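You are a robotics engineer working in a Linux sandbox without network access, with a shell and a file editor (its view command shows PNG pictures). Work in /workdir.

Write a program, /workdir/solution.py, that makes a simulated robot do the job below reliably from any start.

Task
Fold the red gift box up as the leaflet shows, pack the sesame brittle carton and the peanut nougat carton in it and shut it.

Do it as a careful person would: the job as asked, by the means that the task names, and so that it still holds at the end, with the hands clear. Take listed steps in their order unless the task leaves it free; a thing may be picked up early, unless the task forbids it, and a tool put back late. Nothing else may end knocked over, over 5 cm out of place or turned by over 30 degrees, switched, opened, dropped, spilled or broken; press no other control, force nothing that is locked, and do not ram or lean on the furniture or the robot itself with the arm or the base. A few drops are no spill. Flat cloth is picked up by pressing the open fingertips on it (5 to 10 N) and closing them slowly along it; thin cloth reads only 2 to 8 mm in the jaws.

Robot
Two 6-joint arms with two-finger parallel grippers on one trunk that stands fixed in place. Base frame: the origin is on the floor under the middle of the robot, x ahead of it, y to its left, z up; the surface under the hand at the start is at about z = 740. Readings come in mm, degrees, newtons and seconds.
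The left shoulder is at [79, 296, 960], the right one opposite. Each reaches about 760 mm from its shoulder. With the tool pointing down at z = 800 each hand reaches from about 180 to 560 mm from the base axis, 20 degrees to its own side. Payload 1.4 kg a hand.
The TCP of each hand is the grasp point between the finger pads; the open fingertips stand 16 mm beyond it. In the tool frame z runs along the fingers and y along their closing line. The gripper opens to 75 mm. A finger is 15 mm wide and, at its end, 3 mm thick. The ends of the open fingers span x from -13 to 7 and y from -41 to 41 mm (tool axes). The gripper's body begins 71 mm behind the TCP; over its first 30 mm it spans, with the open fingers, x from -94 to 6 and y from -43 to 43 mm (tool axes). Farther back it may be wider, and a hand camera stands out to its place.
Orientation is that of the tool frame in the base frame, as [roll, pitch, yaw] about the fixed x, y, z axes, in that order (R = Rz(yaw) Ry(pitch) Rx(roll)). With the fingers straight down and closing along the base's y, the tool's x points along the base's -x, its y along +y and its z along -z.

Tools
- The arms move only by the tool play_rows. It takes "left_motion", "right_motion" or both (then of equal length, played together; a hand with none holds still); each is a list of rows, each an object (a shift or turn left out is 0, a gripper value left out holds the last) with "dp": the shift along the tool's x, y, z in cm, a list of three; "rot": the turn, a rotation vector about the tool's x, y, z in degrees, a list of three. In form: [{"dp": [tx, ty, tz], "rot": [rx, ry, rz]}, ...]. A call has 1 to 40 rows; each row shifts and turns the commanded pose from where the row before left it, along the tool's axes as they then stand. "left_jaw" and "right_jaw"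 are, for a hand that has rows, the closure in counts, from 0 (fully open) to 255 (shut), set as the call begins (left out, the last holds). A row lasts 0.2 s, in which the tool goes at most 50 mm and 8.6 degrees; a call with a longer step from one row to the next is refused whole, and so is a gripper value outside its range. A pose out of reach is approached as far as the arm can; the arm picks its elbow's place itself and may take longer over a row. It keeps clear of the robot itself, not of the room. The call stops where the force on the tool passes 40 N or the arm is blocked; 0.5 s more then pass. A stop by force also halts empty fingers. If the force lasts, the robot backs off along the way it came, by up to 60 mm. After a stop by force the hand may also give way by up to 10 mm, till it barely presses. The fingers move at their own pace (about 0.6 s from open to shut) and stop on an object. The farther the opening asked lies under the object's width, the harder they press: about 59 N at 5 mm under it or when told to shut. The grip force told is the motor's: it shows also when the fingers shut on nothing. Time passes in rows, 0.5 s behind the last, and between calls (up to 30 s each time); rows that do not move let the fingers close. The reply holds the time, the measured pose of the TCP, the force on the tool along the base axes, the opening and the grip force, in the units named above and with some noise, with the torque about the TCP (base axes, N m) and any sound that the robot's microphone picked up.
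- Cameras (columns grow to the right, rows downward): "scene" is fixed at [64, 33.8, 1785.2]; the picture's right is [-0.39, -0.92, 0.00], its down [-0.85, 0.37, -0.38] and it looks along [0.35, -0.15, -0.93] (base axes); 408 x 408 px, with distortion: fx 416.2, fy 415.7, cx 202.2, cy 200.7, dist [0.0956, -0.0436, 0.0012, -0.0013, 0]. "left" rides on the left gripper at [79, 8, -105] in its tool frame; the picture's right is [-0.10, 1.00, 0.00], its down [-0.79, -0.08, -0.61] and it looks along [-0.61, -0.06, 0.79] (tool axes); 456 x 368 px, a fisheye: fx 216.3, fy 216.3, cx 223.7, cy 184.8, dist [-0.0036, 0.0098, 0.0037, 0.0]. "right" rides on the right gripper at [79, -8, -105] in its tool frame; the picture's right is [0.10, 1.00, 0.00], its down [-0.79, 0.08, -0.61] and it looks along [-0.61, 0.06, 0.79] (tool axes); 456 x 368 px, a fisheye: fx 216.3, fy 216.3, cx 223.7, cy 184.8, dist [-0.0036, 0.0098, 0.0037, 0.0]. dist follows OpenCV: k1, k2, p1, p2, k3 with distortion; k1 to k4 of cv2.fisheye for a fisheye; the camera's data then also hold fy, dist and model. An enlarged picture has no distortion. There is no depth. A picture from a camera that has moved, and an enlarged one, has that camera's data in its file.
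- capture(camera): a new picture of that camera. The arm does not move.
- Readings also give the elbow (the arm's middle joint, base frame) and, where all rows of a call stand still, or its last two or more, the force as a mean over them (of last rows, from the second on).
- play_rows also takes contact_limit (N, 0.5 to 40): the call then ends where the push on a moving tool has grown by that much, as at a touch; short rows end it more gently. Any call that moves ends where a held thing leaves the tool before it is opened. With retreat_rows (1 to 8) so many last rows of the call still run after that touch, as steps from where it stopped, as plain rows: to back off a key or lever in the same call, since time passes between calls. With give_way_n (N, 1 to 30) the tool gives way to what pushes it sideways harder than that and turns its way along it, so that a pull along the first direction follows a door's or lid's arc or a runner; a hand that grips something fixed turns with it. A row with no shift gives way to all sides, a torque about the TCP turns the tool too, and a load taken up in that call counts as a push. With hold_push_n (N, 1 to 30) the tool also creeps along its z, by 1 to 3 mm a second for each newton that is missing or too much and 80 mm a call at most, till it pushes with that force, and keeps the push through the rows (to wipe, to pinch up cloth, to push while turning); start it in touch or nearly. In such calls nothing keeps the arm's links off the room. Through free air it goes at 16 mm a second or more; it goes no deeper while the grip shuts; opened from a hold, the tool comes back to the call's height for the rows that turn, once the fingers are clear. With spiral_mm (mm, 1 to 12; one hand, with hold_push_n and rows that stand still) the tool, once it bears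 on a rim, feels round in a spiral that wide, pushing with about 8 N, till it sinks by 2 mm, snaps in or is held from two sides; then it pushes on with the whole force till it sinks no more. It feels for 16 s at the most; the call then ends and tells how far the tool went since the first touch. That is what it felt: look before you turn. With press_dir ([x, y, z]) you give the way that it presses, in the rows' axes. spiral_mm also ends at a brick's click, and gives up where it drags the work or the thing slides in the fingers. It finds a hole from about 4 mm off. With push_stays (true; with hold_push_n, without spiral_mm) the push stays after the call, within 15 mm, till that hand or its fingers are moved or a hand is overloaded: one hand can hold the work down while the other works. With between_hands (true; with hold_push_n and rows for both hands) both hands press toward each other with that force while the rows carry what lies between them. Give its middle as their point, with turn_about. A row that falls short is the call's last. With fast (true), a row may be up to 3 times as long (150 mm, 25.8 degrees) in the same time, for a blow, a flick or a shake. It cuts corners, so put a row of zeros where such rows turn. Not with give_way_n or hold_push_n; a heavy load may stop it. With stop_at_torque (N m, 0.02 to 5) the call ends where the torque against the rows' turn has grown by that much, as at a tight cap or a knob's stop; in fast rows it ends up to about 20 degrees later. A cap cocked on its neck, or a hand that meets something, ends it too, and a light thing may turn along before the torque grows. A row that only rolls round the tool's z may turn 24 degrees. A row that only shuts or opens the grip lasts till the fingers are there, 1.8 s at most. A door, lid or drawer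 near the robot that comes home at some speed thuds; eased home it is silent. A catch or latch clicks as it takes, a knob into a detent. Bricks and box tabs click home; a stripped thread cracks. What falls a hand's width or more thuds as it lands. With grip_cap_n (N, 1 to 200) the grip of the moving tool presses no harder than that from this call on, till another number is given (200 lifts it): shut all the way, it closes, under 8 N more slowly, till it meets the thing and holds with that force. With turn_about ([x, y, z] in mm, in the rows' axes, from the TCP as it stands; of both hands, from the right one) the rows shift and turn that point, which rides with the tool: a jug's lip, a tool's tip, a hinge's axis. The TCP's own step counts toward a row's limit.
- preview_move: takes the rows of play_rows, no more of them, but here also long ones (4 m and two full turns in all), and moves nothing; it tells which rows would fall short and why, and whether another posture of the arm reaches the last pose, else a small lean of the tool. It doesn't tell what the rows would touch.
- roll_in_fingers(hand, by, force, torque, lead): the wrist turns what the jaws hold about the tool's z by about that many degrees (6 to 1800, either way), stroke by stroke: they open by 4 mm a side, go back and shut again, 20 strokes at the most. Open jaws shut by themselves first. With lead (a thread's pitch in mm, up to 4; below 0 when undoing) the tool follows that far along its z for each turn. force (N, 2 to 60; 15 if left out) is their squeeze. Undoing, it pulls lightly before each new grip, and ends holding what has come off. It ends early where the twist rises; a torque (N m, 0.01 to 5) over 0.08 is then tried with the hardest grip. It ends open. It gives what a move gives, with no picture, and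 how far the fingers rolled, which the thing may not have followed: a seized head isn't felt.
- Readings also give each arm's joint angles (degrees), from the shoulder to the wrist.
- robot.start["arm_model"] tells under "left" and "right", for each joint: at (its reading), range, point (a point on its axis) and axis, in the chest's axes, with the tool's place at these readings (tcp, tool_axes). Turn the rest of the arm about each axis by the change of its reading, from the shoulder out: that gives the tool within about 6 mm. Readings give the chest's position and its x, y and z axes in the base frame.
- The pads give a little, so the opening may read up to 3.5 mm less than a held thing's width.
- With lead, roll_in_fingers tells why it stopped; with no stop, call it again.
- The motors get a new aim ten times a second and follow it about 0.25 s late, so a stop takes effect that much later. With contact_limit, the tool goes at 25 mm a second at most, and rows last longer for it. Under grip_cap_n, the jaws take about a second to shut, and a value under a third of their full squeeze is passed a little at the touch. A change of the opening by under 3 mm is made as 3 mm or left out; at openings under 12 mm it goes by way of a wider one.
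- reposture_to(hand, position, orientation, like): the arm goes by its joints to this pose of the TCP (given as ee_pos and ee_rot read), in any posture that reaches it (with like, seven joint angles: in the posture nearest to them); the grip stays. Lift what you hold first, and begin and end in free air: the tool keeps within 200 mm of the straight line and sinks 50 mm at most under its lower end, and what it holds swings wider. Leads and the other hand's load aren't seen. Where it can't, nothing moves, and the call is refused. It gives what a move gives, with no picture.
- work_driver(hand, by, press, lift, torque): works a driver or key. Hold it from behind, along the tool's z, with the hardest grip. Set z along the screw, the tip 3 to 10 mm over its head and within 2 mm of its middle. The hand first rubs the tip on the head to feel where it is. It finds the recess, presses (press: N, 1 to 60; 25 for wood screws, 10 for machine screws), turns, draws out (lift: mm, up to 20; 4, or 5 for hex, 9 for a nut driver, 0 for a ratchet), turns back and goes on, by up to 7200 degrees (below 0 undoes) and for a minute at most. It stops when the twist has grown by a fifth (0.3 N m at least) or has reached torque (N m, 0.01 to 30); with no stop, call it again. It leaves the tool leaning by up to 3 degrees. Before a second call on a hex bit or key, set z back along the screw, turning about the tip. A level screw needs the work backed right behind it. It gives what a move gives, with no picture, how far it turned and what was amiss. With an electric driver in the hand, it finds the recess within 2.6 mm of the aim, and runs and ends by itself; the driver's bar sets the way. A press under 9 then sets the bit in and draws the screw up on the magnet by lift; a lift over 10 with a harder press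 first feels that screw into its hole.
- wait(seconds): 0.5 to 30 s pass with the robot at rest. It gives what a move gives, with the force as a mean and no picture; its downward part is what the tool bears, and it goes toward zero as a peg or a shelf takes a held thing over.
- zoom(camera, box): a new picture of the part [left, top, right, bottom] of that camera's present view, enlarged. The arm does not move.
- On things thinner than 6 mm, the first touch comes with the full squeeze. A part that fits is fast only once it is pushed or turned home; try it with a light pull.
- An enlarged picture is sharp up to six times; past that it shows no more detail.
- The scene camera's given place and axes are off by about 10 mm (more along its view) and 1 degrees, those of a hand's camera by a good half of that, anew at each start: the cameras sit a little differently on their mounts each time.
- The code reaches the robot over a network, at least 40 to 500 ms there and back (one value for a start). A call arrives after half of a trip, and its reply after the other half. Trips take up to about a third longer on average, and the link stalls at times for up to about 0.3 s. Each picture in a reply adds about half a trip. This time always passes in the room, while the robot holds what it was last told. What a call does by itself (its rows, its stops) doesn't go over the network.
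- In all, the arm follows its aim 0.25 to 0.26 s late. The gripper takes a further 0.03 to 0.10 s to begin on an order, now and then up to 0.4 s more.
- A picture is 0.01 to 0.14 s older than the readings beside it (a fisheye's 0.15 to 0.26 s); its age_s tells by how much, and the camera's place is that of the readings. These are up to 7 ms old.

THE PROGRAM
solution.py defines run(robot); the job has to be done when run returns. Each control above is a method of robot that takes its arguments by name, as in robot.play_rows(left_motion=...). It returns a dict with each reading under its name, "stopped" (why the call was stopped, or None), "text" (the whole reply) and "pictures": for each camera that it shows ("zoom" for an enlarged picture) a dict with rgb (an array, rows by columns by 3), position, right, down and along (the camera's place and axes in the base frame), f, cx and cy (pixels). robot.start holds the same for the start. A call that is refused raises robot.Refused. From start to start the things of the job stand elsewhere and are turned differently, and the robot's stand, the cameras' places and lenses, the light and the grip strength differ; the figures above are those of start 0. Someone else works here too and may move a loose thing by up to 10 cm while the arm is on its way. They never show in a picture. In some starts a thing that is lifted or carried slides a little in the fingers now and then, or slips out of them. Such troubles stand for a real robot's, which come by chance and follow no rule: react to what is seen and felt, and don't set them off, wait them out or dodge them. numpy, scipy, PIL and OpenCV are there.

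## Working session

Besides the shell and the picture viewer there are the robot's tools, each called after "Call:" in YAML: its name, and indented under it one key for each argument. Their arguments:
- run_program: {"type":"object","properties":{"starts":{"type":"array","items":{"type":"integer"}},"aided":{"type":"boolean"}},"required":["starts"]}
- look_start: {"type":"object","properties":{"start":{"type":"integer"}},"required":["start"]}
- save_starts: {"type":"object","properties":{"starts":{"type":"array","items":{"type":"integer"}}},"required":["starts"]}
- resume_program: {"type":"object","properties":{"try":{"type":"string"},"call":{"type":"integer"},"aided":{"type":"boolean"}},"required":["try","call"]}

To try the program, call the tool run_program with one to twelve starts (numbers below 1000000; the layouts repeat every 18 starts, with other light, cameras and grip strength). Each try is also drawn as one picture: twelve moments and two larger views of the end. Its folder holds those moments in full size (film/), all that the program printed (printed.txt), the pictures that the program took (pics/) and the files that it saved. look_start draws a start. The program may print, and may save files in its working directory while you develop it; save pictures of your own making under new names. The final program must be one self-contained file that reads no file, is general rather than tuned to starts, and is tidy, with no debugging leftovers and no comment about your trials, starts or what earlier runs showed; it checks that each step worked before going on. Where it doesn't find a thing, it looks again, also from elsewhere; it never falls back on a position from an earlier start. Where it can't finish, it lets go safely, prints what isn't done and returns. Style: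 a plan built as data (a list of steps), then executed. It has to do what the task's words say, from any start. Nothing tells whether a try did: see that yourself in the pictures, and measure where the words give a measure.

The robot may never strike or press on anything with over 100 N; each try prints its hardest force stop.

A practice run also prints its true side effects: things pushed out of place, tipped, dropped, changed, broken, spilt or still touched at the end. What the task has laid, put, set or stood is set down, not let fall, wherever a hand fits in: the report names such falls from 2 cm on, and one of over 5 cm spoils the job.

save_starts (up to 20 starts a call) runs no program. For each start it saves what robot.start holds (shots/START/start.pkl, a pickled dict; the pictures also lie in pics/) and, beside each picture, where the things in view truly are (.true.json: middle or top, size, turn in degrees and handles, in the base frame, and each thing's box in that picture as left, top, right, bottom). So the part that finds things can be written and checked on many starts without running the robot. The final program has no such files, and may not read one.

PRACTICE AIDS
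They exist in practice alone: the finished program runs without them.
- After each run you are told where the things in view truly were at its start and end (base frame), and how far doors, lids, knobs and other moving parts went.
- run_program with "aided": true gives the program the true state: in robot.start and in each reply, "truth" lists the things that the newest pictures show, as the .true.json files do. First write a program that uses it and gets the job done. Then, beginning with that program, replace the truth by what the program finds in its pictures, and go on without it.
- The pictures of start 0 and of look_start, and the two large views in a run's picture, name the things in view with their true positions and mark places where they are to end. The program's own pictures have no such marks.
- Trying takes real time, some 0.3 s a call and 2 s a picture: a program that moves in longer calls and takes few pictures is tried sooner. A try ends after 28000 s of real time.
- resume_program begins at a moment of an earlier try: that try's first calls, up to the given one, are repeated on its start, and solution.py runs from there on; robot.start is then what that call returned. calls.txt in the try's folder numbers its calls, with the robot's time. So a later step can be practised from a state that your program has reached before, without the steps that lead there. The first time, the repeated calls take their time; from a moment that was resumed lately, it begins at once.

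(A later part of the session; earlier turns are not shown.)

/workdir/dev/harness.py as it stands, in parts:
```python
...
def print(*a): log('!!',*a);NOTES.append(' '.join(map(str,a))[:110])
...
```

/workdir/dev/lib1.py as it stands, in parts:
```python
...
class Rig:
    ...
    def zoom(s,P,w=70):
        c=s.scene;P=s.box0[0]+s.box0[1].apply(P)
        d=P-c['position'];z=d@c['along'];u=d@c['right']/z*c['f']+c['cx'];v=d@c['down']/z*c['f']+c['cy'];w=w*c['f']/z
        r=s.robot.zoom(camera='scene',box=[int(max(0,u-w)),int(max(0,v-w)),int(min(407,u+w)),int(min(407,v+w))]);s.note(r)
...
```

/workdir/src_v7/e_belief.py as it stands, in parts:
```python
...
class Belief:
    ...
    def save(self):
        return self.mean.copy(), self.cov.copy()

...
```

View /tmp/a.png

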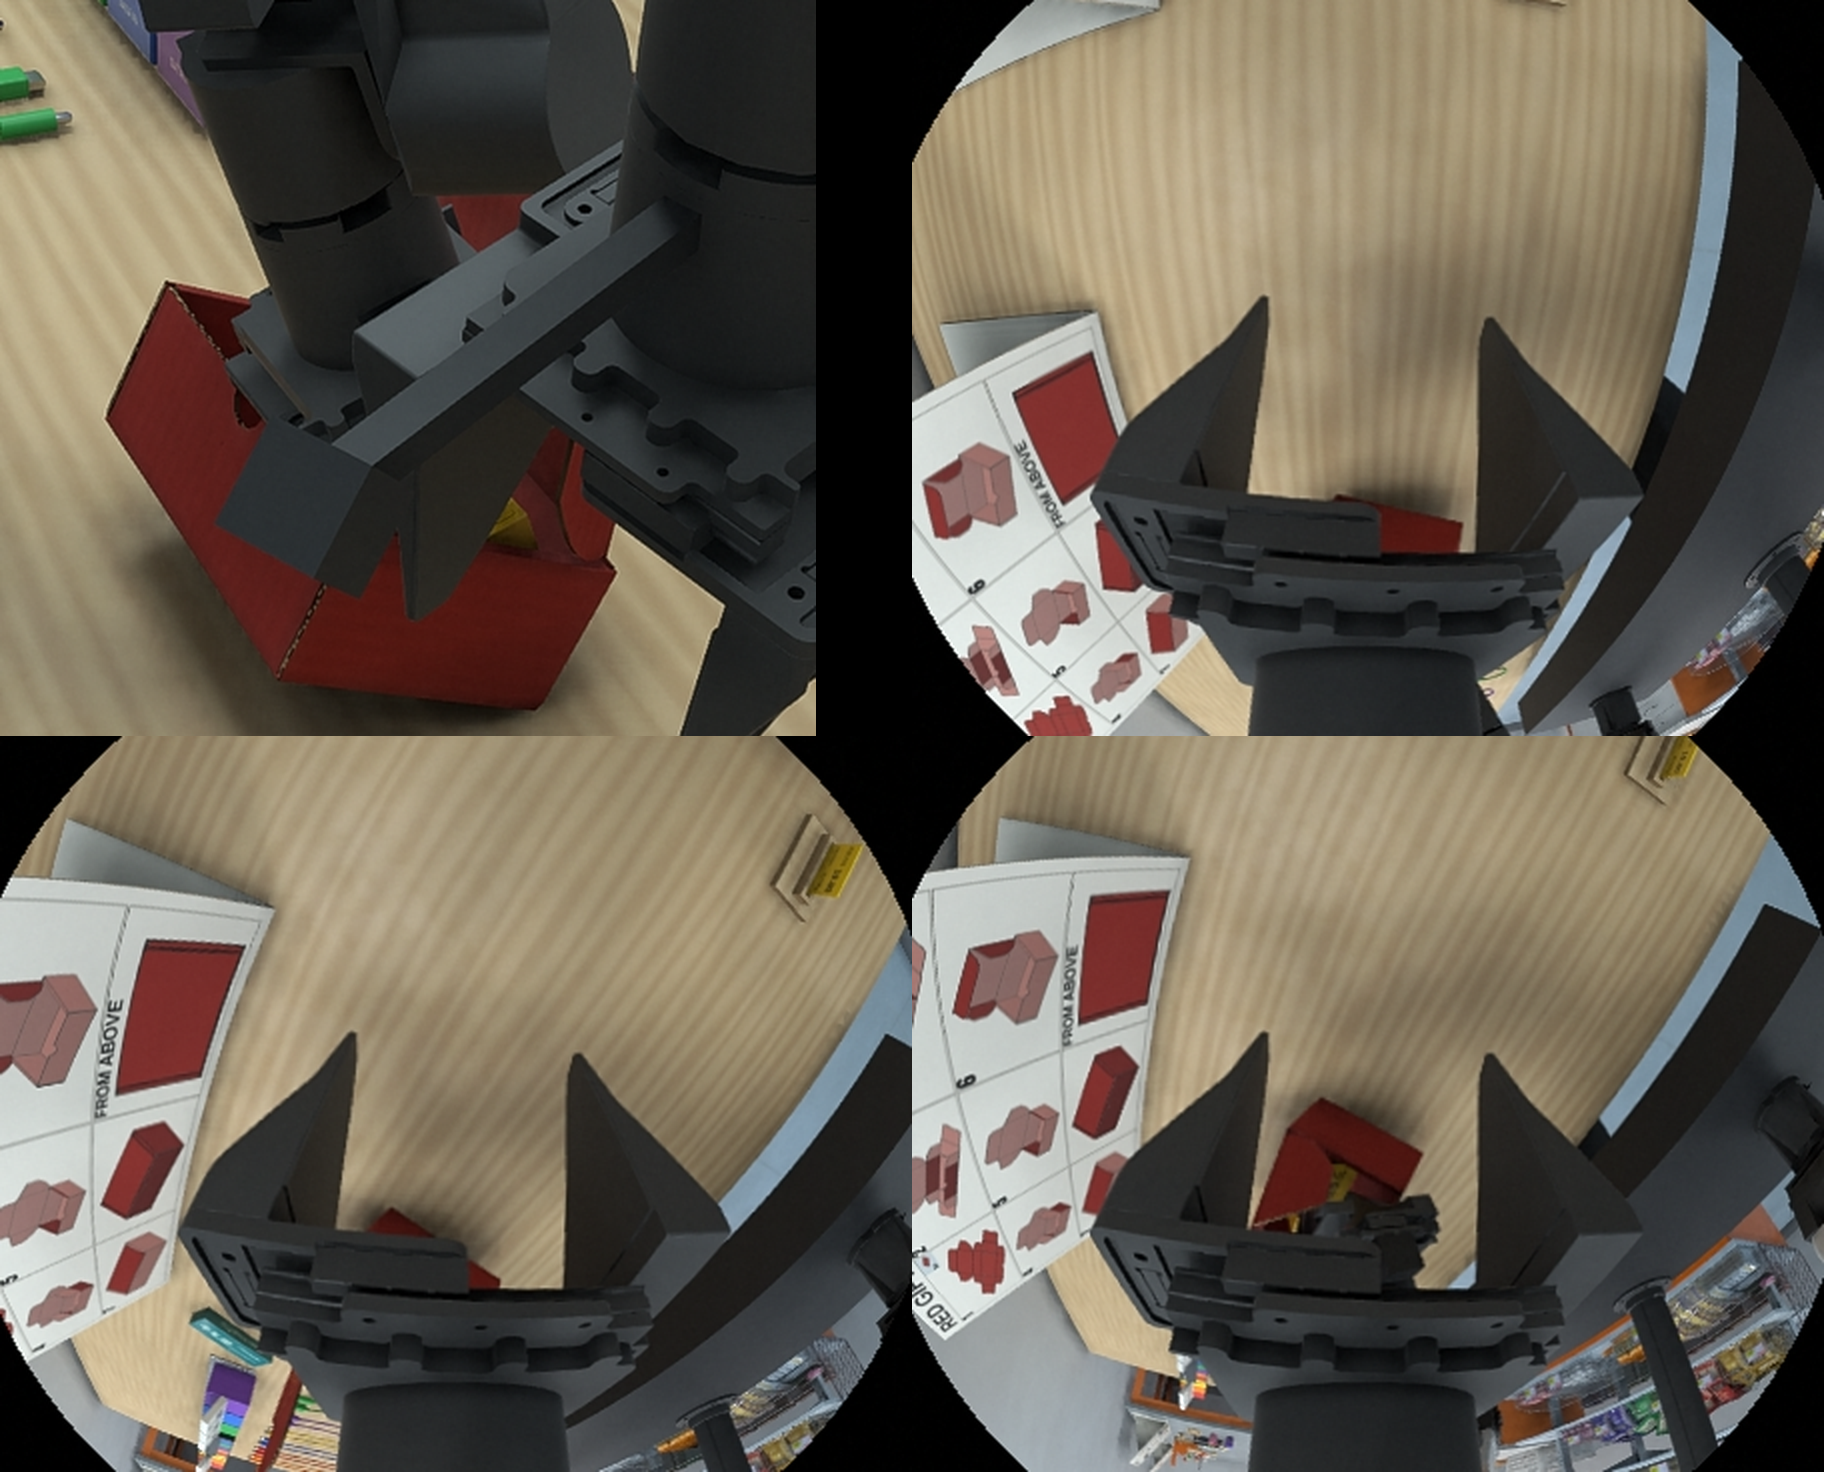

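```bash
cd /workdir; cat > solution.py <<'E'
def run(robot):
    for pos,rot in (([400,-230,900],[180,35,-90]),([400,-220,830],[180,40,-90]),([470,-210,850],[180,40,-70])):
        try:
            robot.reposture_to(hand='right',position=pos,orientation=rot)
        except robot.Refused as e: print(e);continue
        robot.zoom(camera='right',box=[120,70,330,240])
E
```

```text
(no output)
```

Call:
resume_program:
  try: "089_start5005"
  call: 506

```text
start 5005: the program ran to its end; ended at 997 s after 6 calls; force stops 0; side effects: gift brittle is still touched; gift box front is still touched; gift box right dust is still touched; picture: runs/093_start5005/film.png
truly, at the start (base frame, mm): red gift box middle [292.0, -57.0, 741.0], turned -81.0 degrees; sesame brittle carton middle [280.0, 253.0, 749.0], turned -171.0 degrees; red gift box inside top [296.0, -56.0, 742.0], turned -81.0 degrees; peanut nougat carton middle [453.0, 182.0, 749.0], turned -118.0 degrees; red gift box left inner wall middle [265.0, 110.0, 741.0], turned to 0.0 degrees (shut 90.0, open 0.0); red gift box left wall top middle [270.0, 80.0, 741.0], turned to 0.0 degrees (shut 90.0, open 0.0); red gift box left back ear middle [356.0, 54.0, 741.0], turned to 0.0 degrees (shut 90.0, open 0.0); red gift box left lid wing middle [440.0, 60.0, 741.0], turned to 0.0 degrees (shut 90.0, open 0.0); green round plug middle [392.0, 368.0, 746.0], turned -90.0 degrees; red gift box left outer wall middle [275.0, 49.0, 741.0], turned to -0.0 degrees (shut 90.0, open 0.0); red gift box front wall middle [211.0, -70.0, 741.0], turned to 0.0 degrees (shut 90.0, open 0.0); red gift box right front ear middle [228.0, -168.0, 741.0], turned to -0.0 degrees (shut 90.0, open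 0.0); red gift box right outer wall middle [309.0, -163.0, 741.0], turned to -0.0 degrees (shut 90.0, open 0.0); green lead middle [272.0, 390.0, 742.0]; red gift box right wall top middle [314.0, -194.0, 741.0], turned to 0.0 degrees (shut 90.0, open 0.0); green flat plug middle [391.0, 412.0, 745.0], turned -90.0 degrees
truly, at the end (base frame, mm): red gift box middle [375.0, -11.0, 763.0], turned -89.0 degrees; sesame brittle carton middle [404.0, -27.0, 802.0], turned 90.0 degrees; peanut nougat carton middle [519.0, 223.0, 749.0], turned 149.0 degrees; red gift box back wall middle [437.0, -10.0, 767.0], turned to 88.0 degrees (shut 90.0, open 0.0); red gift box right wall top middle [401.0, -87.0, 816.0], turned to 88.2 degrees (shut 90.0, open 0.0); red gift box front wall middle [338.0, -12.0, 812.0], turned to 89.6 degrees (shut 90.0, open 0.0); red gift box lid middle [456.0, -9.0, 845.0], turned to 19.8 degrees (shut 90.0, open 0.0); red gift box right outer wall middle [389.0, -90.0, 790.0], turned to 89.6 degrees (shut 90.0, open 0.0); red gift box right back ear middle [417.0, -87.0, 776.0], turned to 89.5 degrees (shut 90.0, open 0.0); red gift box right lid wing middle [440.0, -91.0, 848.0], turned to 60.2 degrees (shut 90.0, open 0.0); red gift box left wall top middle [397.0, 65.0, 816.0], turned to 87.8 degrees (shut 90.0, open 0.0); red gift box left outer wall middle [385.0, 67.0, 790.0], turned to 89.5 degrees (shut 90.0, open 0.0); red gift box left lid wing middle [454.0, 82.0, 846.0], turned to -0.3 degrees (shut 90.0, open 0.0); red gift box tuck flap middle [466.0, -9.0, 922.0], turned to 0.4 degrees (shut 90.0, open 0.0); gift box leaflet middle [692.0, -65.0, 873.0], turned -93.0 degrees; green round plug middle [392.0, 368.0, 746.0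], turned -90.0 degrees
truly, parts that move: red gift box left inner wall turns from 90 (shut) to 0 (open) degrees: 0 at the start, 0 to 92.1 on the way, 92.1 at the end; red gift box left wall top turns from 90 (shut) to 0 (open) degrees: 0 at the start, 0 to 87.8 on the way, 87.8 at the end; red gift box left back ear turns from 90 (shut) to 0 (open) degrees: 0 at the start, 0 to 89.5 on the way, 89.5 at the end; red gift box left lid wing turns from 90 (shut) to 0 (open) degrees: 0 at the start, -0.3 to 0 on the way, -0.3 at the end; red gift box left outer wall turns from 90 (shut) to 0 (open) degrees: -0 at the start, -0 to 89.5 on the way, 89.5 at the end; red gift box front wall turns from 90 (shut) to 0 (open) degrees: 0 at the start, 0 to 89.6 on the way, 89.6 at the end; red gift box right front ear turns from 90 (shut) to 0 (open) degrees: -0 at the start, -0 to -0 on the way, -0 at the end; red gift box right outer wall turns from 90 (shut) to 0 (open) degrees: -0 at the start, -0 to 89.6 on the way, 89.6 at the end
```

```bash
cd /workdir; python3 - <<'E'
from PIL import Image
import glob
fs=sorted(glob.glob('/workdir/runs/093_start5005/pics/*.png'))[-3:]
print(fs)
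im=Image.new('RGB',(456*2*2,368*2*2))
for i,f in enumerate(fs):
    p=Image.open(f); s=2 if p.width<500 else 1;p=p.resize((p.width*s,p.height*s),Image.LANCZOS).crop((0,0,912,736)); im.paste(p,((i%2)*912,(i//2)*736))
im.save('/tmp/a.png')
E
```

```text
['/workdir/runs/093_start5005/pics/564_zoom.png', '/workdir/runs/093_start5005/pics/566_zoom.png', '/workdir/runs/093_start5005/pics/568_zoom.png']
```

View /tmp/a.png

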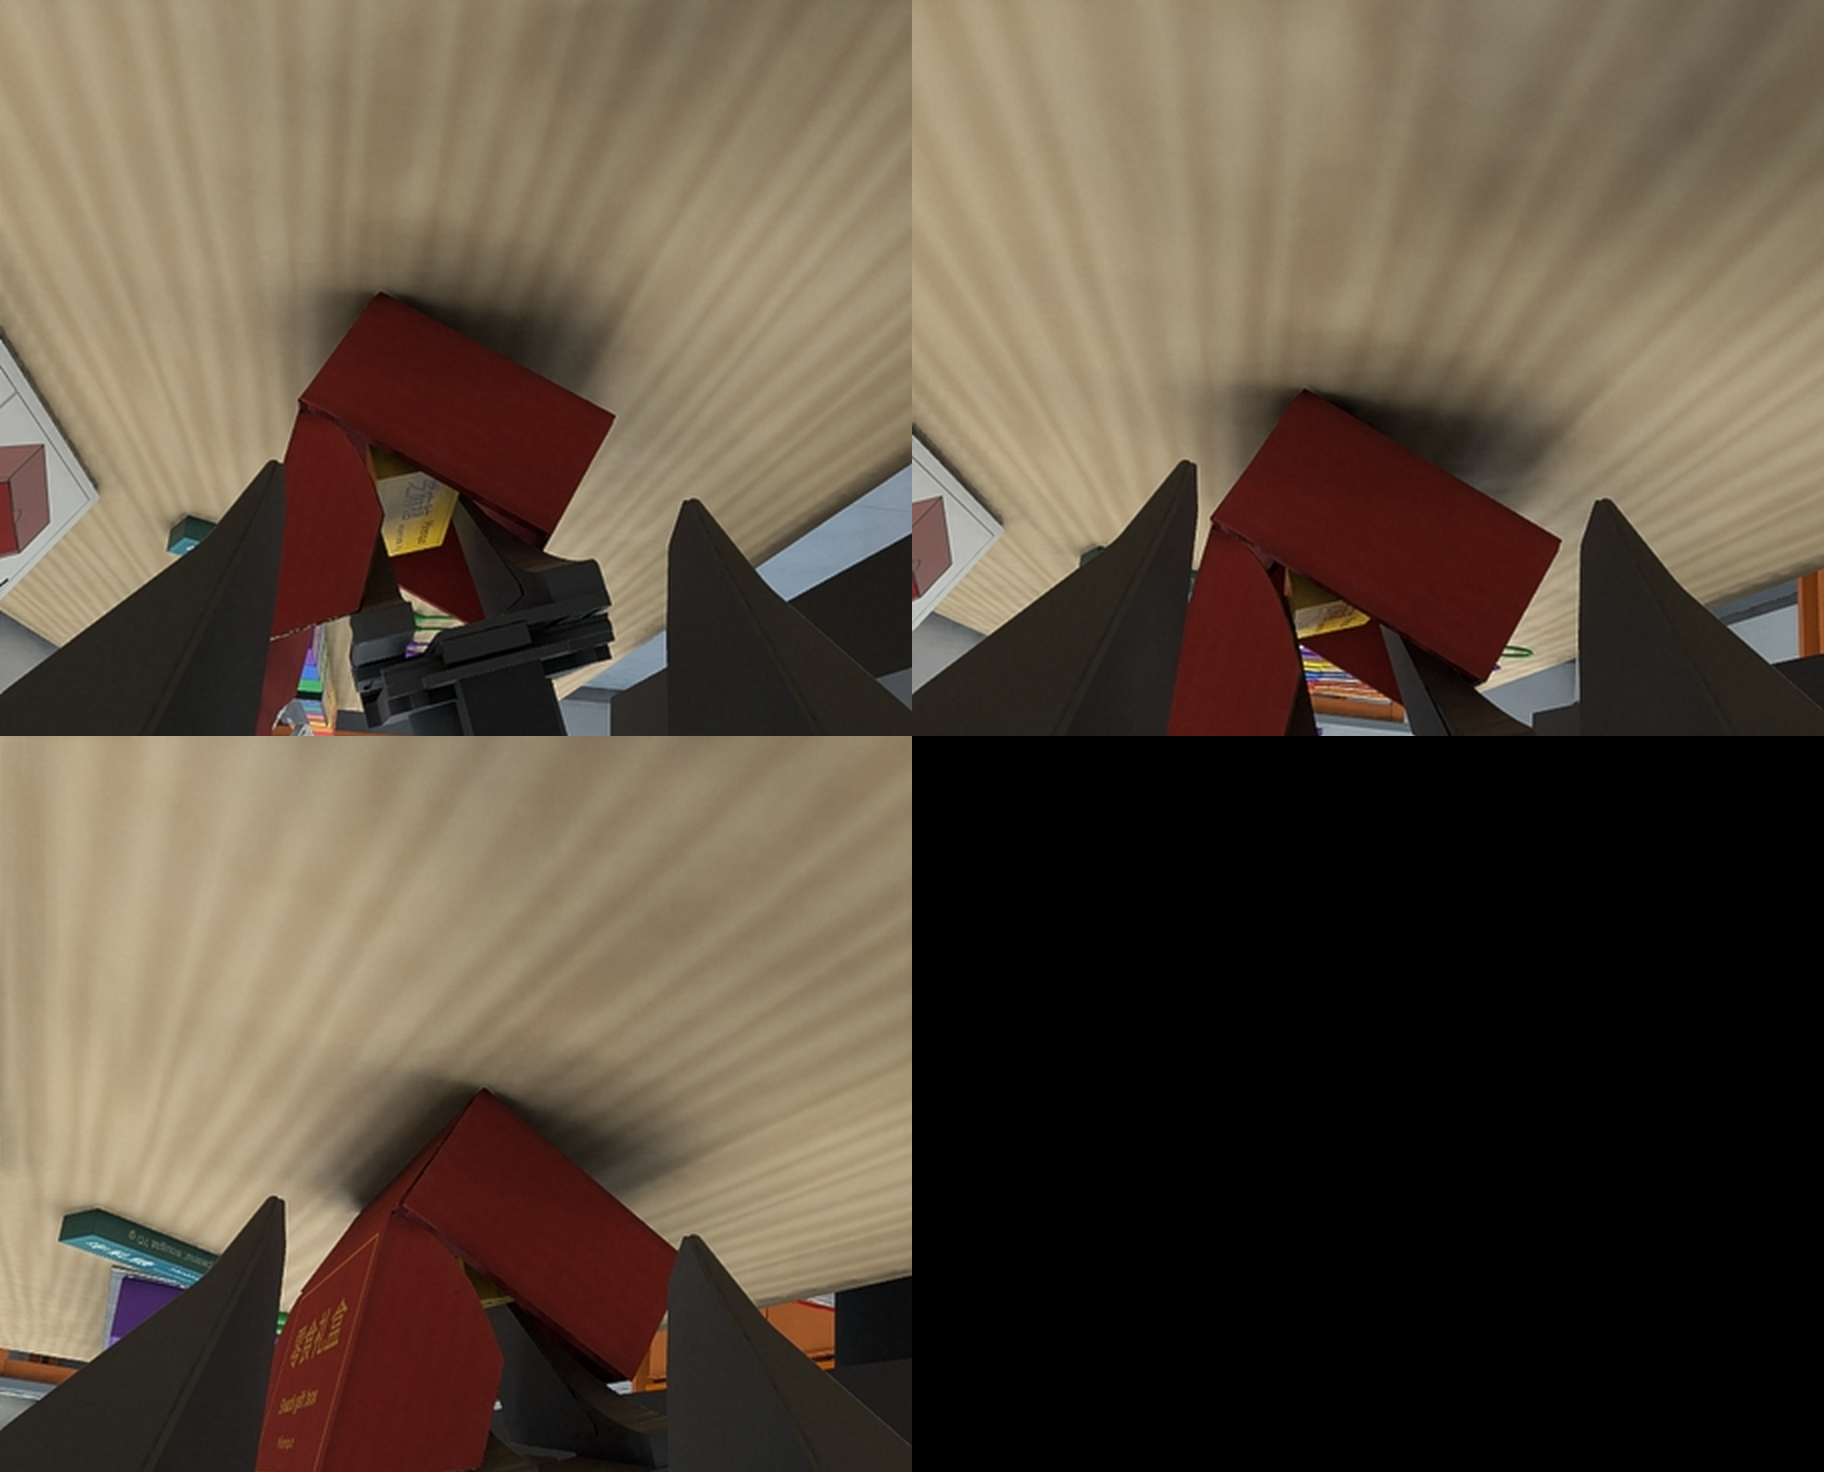

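```bash
cd /workdir; awk '/STEP 14/{f=1} /STEP 15/{f=0} f' runs/090_start5005/log.txt | tail -3 | cut -c1-150; ls runs/090_start5005/pics | grep png | tail -16 | tr '\n' ' '
```

```text
 499  944   mv watch:1238<free_front_wall:1594  l[-150  -40  150] d[-1 -4  0] F[0 2 1] o74.7  
 501  950   mv watch:1238  l[-150  -40  150] d[ 0  0 -2] F[ 0 -1 -1] o74.7 r[150 -40 150] d[0 1 1] F[ 0  1 -1] o75.1  
 505  952   look  lr 0.89 [363.    1.7 269.9] (380 0 -90) lid=-17 rw=21/17
558_left.png 559_right.png 563_left.png 565_left.png 572_right.png 579_left.png 583_left.png 584_right.png 588_left.png 590_left.png 596_right.png 604_left.png 608_left.png 609_right.png 624_left.png 625_right.png 
```

```bash
cd /workdir; python3 - <<'E'
from PIL import Image, ImageDraw
fs=['089_start5005/pics/545_left','089_start5005/pics/546_right','089_start5005/pics/559_right','090_start5005/pics/558_left','090_start5005/pics/559_right','090_start5005/pics/572_right']
im=Image.new('RGB',(600*3,600*2))
for i,f in enumerate(fs):
    p=Image.open('runs/'+f+'.png'); box=(130,50,350,270) if i%3<2 else (240,90,420,270)
    p=p.crop(box).resize((600,600),Image.LANCZOS);ImageDraw.Draw(p).text((5,5),f,fill=(255,255,0)); im.paste(p,((i%3)*600,(i//3)*600))
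im.save('/tmp/a.png')
E
```

```text
(no output)
```

View /tmp/a.png

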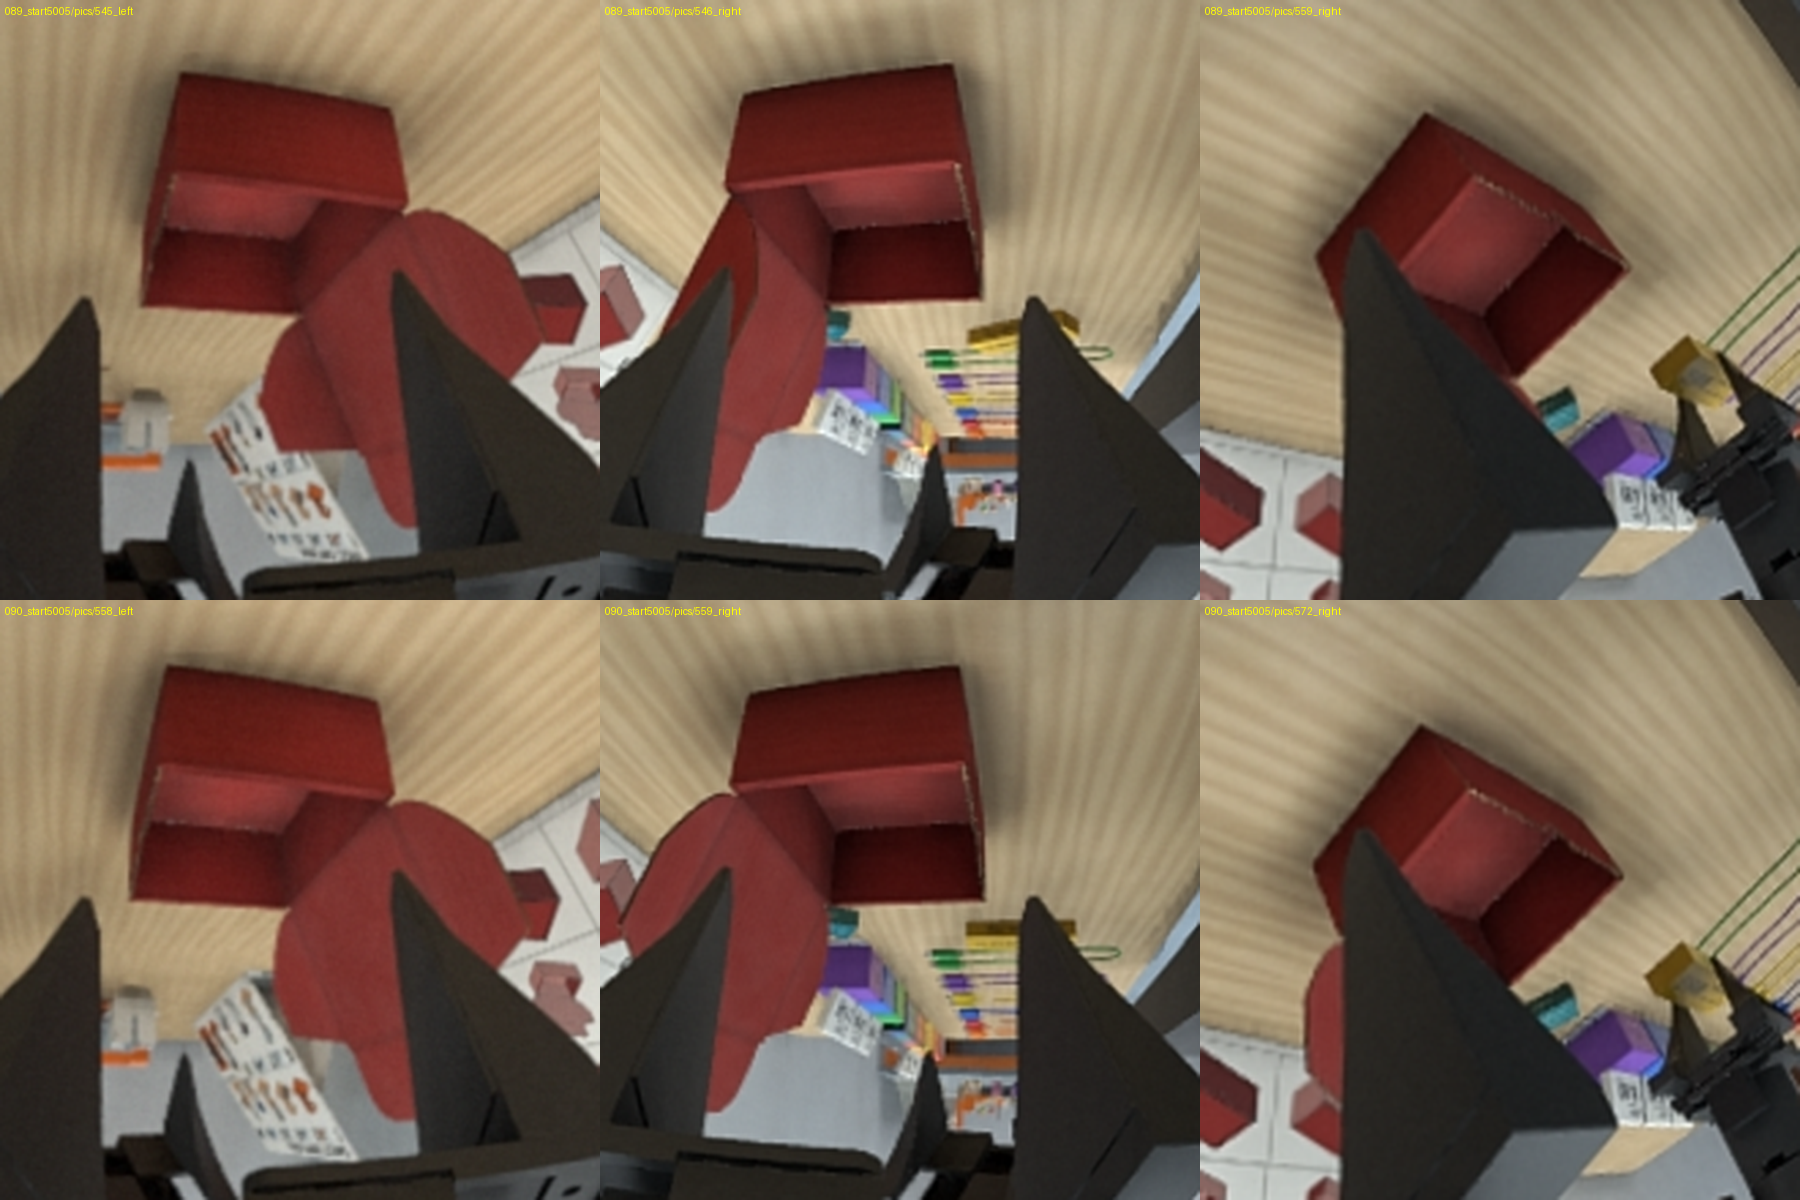

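```bash
cd /workdir; ls runs/089_start5005/pics | grep png | grep -v zoom | tr '\n' ' ' | sed 's/.png//g'; echo; grep STEP runs/090_start5005/log.txt; sed -n 1,130p src/j_job.py
```

```text
000_left 000_right 000_scene 004_left 008_right 015_left 018_right 024_left 027_left 030_left 034_right 037_right 042_right 044_right 053_left 054_right 059_left 060_right 066_left 068_left 082_left 089_left 090_right 095_left 098_left 112_left 118_left 119_right 121_left 122_right 131_left 132_right 135_left 136_right 145_left 146_right 148_left 149_right 158_left 159_right 163_left 165_left 167_left 170_left 173_right 175_right 178_right 180_right 188_left 189_right 193_right 210_left 211_right 214_right 231_left 232_right 234_left 235_right 244_left 245_right 249_right 277_left 278_right 280_left 281_right 290_left 291_right 293_left 294_right 302_left 303_right 307_right 334_left 335_right 337_left 338_right 346_left 347_right 351_right 364_left 365_right 367_left 368_right 376_left 377_right 381_right 392_left 393_right 397_right 408_left 409_right 413_left 424_left 425_right 428_left 440_left 441_right 445_right 459_left 460_right 464_left 478_left 479_right 483_left 492_left 516_left 517_right 521_right 545_left 546_right 550_left 552_left 559_right 566_left 570_left 571_right 583_left 584_right 589_left 591_left 597_right 608_left 609_right 613_left 614_right 618_left 619_right 624_left 625_right 637_left 638_right 650_left 651_right 666_left 667_right 671_right 687_left 688_right 696_left 697_right 718_left 719_right 
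   0    0 STEP 0 find the blank and the cartons
  50   69 STEP 1 learn how the arms stand
 170  270 STEP 2 lift a wing
 190  309 STEP 3 lift the front wall
 209  344 STEP 4 lift the back wall
 251  427 STEP 5 raise the back wall
 305  533 STEP 6 raise the front wall
 333  603 STEP 7 fold the right back ear in
 360  654 STEP 8 fold the right front ear in
 375  691 STEP 9 fold the left back ear in
 390  726 STEP 10 fold the left front ear in
 405  762 STEP 11 raise the right side wall
 423  798 STEP 12 raise the left side wall
 441  835 STEP 13 roll the left inner wall in
 478  904 STEP 14 roll the right inner wall in
 505  952 STEP 15 pack the sesame brittle carton
 529  996 STEP 16 pack the peanut nougat carton
 553 1039 STEP 17 fold the wings
# ---------------------------------------------------------------- folding and packing

def springs_back_to(angle):
    """Where a crease comes to rest that was bent this far."""
    return 0.6 * (angle - 13)


class Job(Bench):
    """The steps of the leaflet. Each begins and ends with both hands watching the box."""

    def __init__(self, robot):
        super().__init__(robot)
        self.arms_known = False
        self.clicks_before = {}     # side: how many clicks had been heard when its inner wall was first taken up

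    def calibrate(self):
        self.learn_arms()
        self.arms_known = True

    def pin(self, hand, pose, force=19):
        """Presses the flat card to the table with this force."""
        self.go({hand: [backed_off(pose, 70), backed_off(pose, 9)]}, jaws={hand: 75})
        self.go({hand: [pose, pushing(pose, -force * UP)]}, speed=20)

    def unpin(self, hand, pose):
        self.go({hand: [pose, backed_off(pose, 80)]}, speed=100)

    def bend(self, hand, pose, angles, force, most):
        """Pushes a crease through these angles, as hard as it takes to keep up; returns the angle reached."""
        for angle in angles:
            waypoint, way = pose(angle), (pose(angle + 1) - pose(angle - 1))[:3] / 2
            for _ in range(3):
                self.go({hand: [pushing(waypoint, force * unit(way))]}, speed=50)
                lag = (waypoint[:3] - self.rig.felt(hand, waypoint[9:])) @ unit(way)
                force = np.clip(force + np.clip(0.12 * lag, -1, 1.2), 0, most)
                if lag < 5:
                    break
        return angle - lag / np.linalg.norm(way)

    def prise(self, hand, fold, crease, edge, heading, lean, top, press, grip):
        """Squeezes a flat panel between its crease and its free edge, and tips it up to the angle top."""
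        rig, crease, edge = self.rig, vec(crease, 0), vec(edge, 0)
        out, width = unit(edge - crease), np.linalg.norm(edge - crease)
        finger, wide = crease - 11 * out, width + 16

        def pose(*arguments, **options):
            return spanning(finger, out, heading, lean, *arguments, **options)

        self.make_way(hand, in_room(hand, pose(wide), self.belief.pose))
        self.go({hand: [shifted(pose(wide), z=50)]}, jaws={hand: wide}, rest=1, grip_cap_n=200)
        self.check_unmoved(hand)
        start, tilt = max(0, self.angle(fold)), 0
        self.go({hand: [shifted(pose(wide), z=8)]}, speed=60)
        finger = finger - rig.off(hand, pose(wide))
        self.go({hand: [pose(wide, share=0.5), pose(wide, 0, 7, 0.4)]}, speed=22)
        span = width * cos(start) + 1
        self.go({hand: [pose(wide, 0, 7, 0.4)]}, jaws={hand: span}, rest=3)
        finger = finger + rig.off(hand, pose(span))
        self.go({hand: [pose(span, 0, press, 0.9)]}, speed=40, may_slide=True)
        self.go({hand: [pose(span, 0, press, 0.9)]}, jaws={hand: span - 3.3}, grip_cap_n=grip, rest=4, may_slide=True)
        for number, ahead in enumerate(np.linspace(0, top - start, int((top - start) / 15) + 2)[1:]):
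            if rig.opening(hand) < min(span, width * cos(start)) - 8:
                break
            span, tilt = rig.opening(hand), ahead
            self.go({hand: [pose(span, tilt, press)]}, jaws={hand: 1 - number % 2}, grip_cap_n=grip, speed=40, may_slide=True)
        self.go({hand: [pose(75, tilt, press / 2)]}, jaws={hand: 75}, grip_cap_n=200, rest=2)
        self.go({hand: [pose(75, tilt), backed_off(pose(75, tilt), 25), shifted(pose(75), z=90)]})
        return {fold: springs_back_to(start + tilt)}

    def lift_front_wall(self):
        """With the box near the robot, the hand goes farther along the wall and leans less, to keep off the trunk."""
        x, lean = keyed([(288, -52, 5), (322, -24, 12)], self.belief.pose[0])
        return self.prise('right', 'front', (x, -53.5), (x, -111.8), 0, lean, 52, 18, 10)

    def lift_wing(self):
        self.go({'right': [BESIDE_LID]})
        expected = self.prise('right', 'right wing', (70, 174), (119.7, 174), -90, 34, 38, 14, 7)
        self.go({'right': [BESIDE_LID]})
        return expected

    def pinch_flat_wing(self):
        """Slips a finger under the wing of the flat lid, turns the wing up and takes it."""
        axes = tool(*lid_lift(0, 0, 45)[3:6])

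        def lower_finger(at, back=0.0, force=(0, 0, 0)):
            return aim_axes(at, axes, force, vec(1, -12, 15.5 - back))

        self.pin('left', ON_LID, 12)
        self.go({'right': [BESIDE_LID, lower_finger((130, 166, 40))]}, jaws={'right': 24}, rest=1)
        self.check_unmoved('right')
        self.go({'right': [lower_finger((126, 166, 9))]}, speed=60)
        self.go({'right': [lower_finger((125, 166, 2.5), 0, (0, 0, -1)), lower_finger((112, 166, 2.5), 0, (-3, 0, 0))]},
                speed=20, may_slide=True)
        path = [lower_finger(folded(wing=wing).place('right wing', (119.7, 166, 0)), back)
                for wing, back in ((20, 7), (30, 9), (40, 12), (46, 16))]
        deep = aim_axes(folded(wing=46).place('right wing', (98, 166, 0)), axes, point=vec(0, -12, 8))
        self.go({'right': path + [deep]}, speed=40)
        self.pinch({'right': lid_lift(0, 0, 45)}, eased=6, speed=20)
        self.unpin('left', ON_LID)
        self.pin('left', ON_SIDE_WALL)

    def raise_back_wall(self):
        """Lifts the lid by its wing and so bends the back wall well past upright, for it springs back.

        Where the flat blank has to lie near the robot, there is room for only a part of that bend at first.
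        """
        in_full = self.belief.pose[0] > 320 or self.angle('back') > 30
        if self.angle('back') < 10:
            self.pinch_flat_wing()
        else:
            self.pin('left', ON_SIDE_WALL)
            self.check_unmoved('right')
            pose = lid_lift(self.angle('back'), self.angle('lid'), self.angle('right wing'))
            self.go({'right': [backed_off(pose, 50), pose]}, jaws={'right': 30}, speed=80)
            self.pinch({'right': pose}, eased=6)
        self.go({'right': [lid_lift(back, lid, wing, 1) for back, lid, wing in
                           ((15, 5, 45), (30, 9, 45), (45, 11, 45), (60, 13, 45), (75, 15, 42))
                           if back > min(self.angle('back'), 70)]}, speed=40)
        self.pinch({'right': lid_lift(75, 15, 42, 1)})
        reached = self.bend('right', lid_push, (85, 97, 109, 121) + (132, 143, 153, 161) * int(in_full), 3.5, 12)
        self.rig.call('wait', seconds=25 if in_full else 5)
        keys = ((125, -33, 18), (105, -24, 20), (92, -18, 22)) if in_full else ((92, -14, 22), (72, -8, 24))
        self.go({'right': [lid_lift(*key) for key in keys]}, speed=40)
        self.rig.jaws({'right': 30})
        self.go({'right': [backed_off(lid_lift(*keys[-1]), 55)]})
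        self.unpin('left', ON_SIDE_WALL)
        ears = dict.fromkeys(['left back ear', 'right back ear'], min(0, 1.4 * (143 - reached)))
        return {'back': springs_back_to(reached) + 3, 'lid': keys[-1][1] - 2, 'right wing': 23, **ears}

    def raise_front_wall(self):
```

```bash
cd /workdir; python3 - <<'E'
from PIL import Image, ImageDraw
names='189_right 211_right 232_right 245_right 278_right 291_right 303_right 335_right 347_right 365_right 377_right 393_right 409_right 425_right 441_right 460_right 479_right 517_right 521_right 546_right'.split()
im=Image.new('RGB',(360*5,290*4))
for i,f in enumerate(names):
    p=Image.open('runs/089_start5005/pics/'+f+'.png').crop((20,10,380,300));ImageDraw.Draw(p).text((5,5),f,fill=(255,255,0)); im.paste(p,((i%5)*360,(i//5)*290))
im.save('/tmp/a.png')
E
```

```text
(no output)
```

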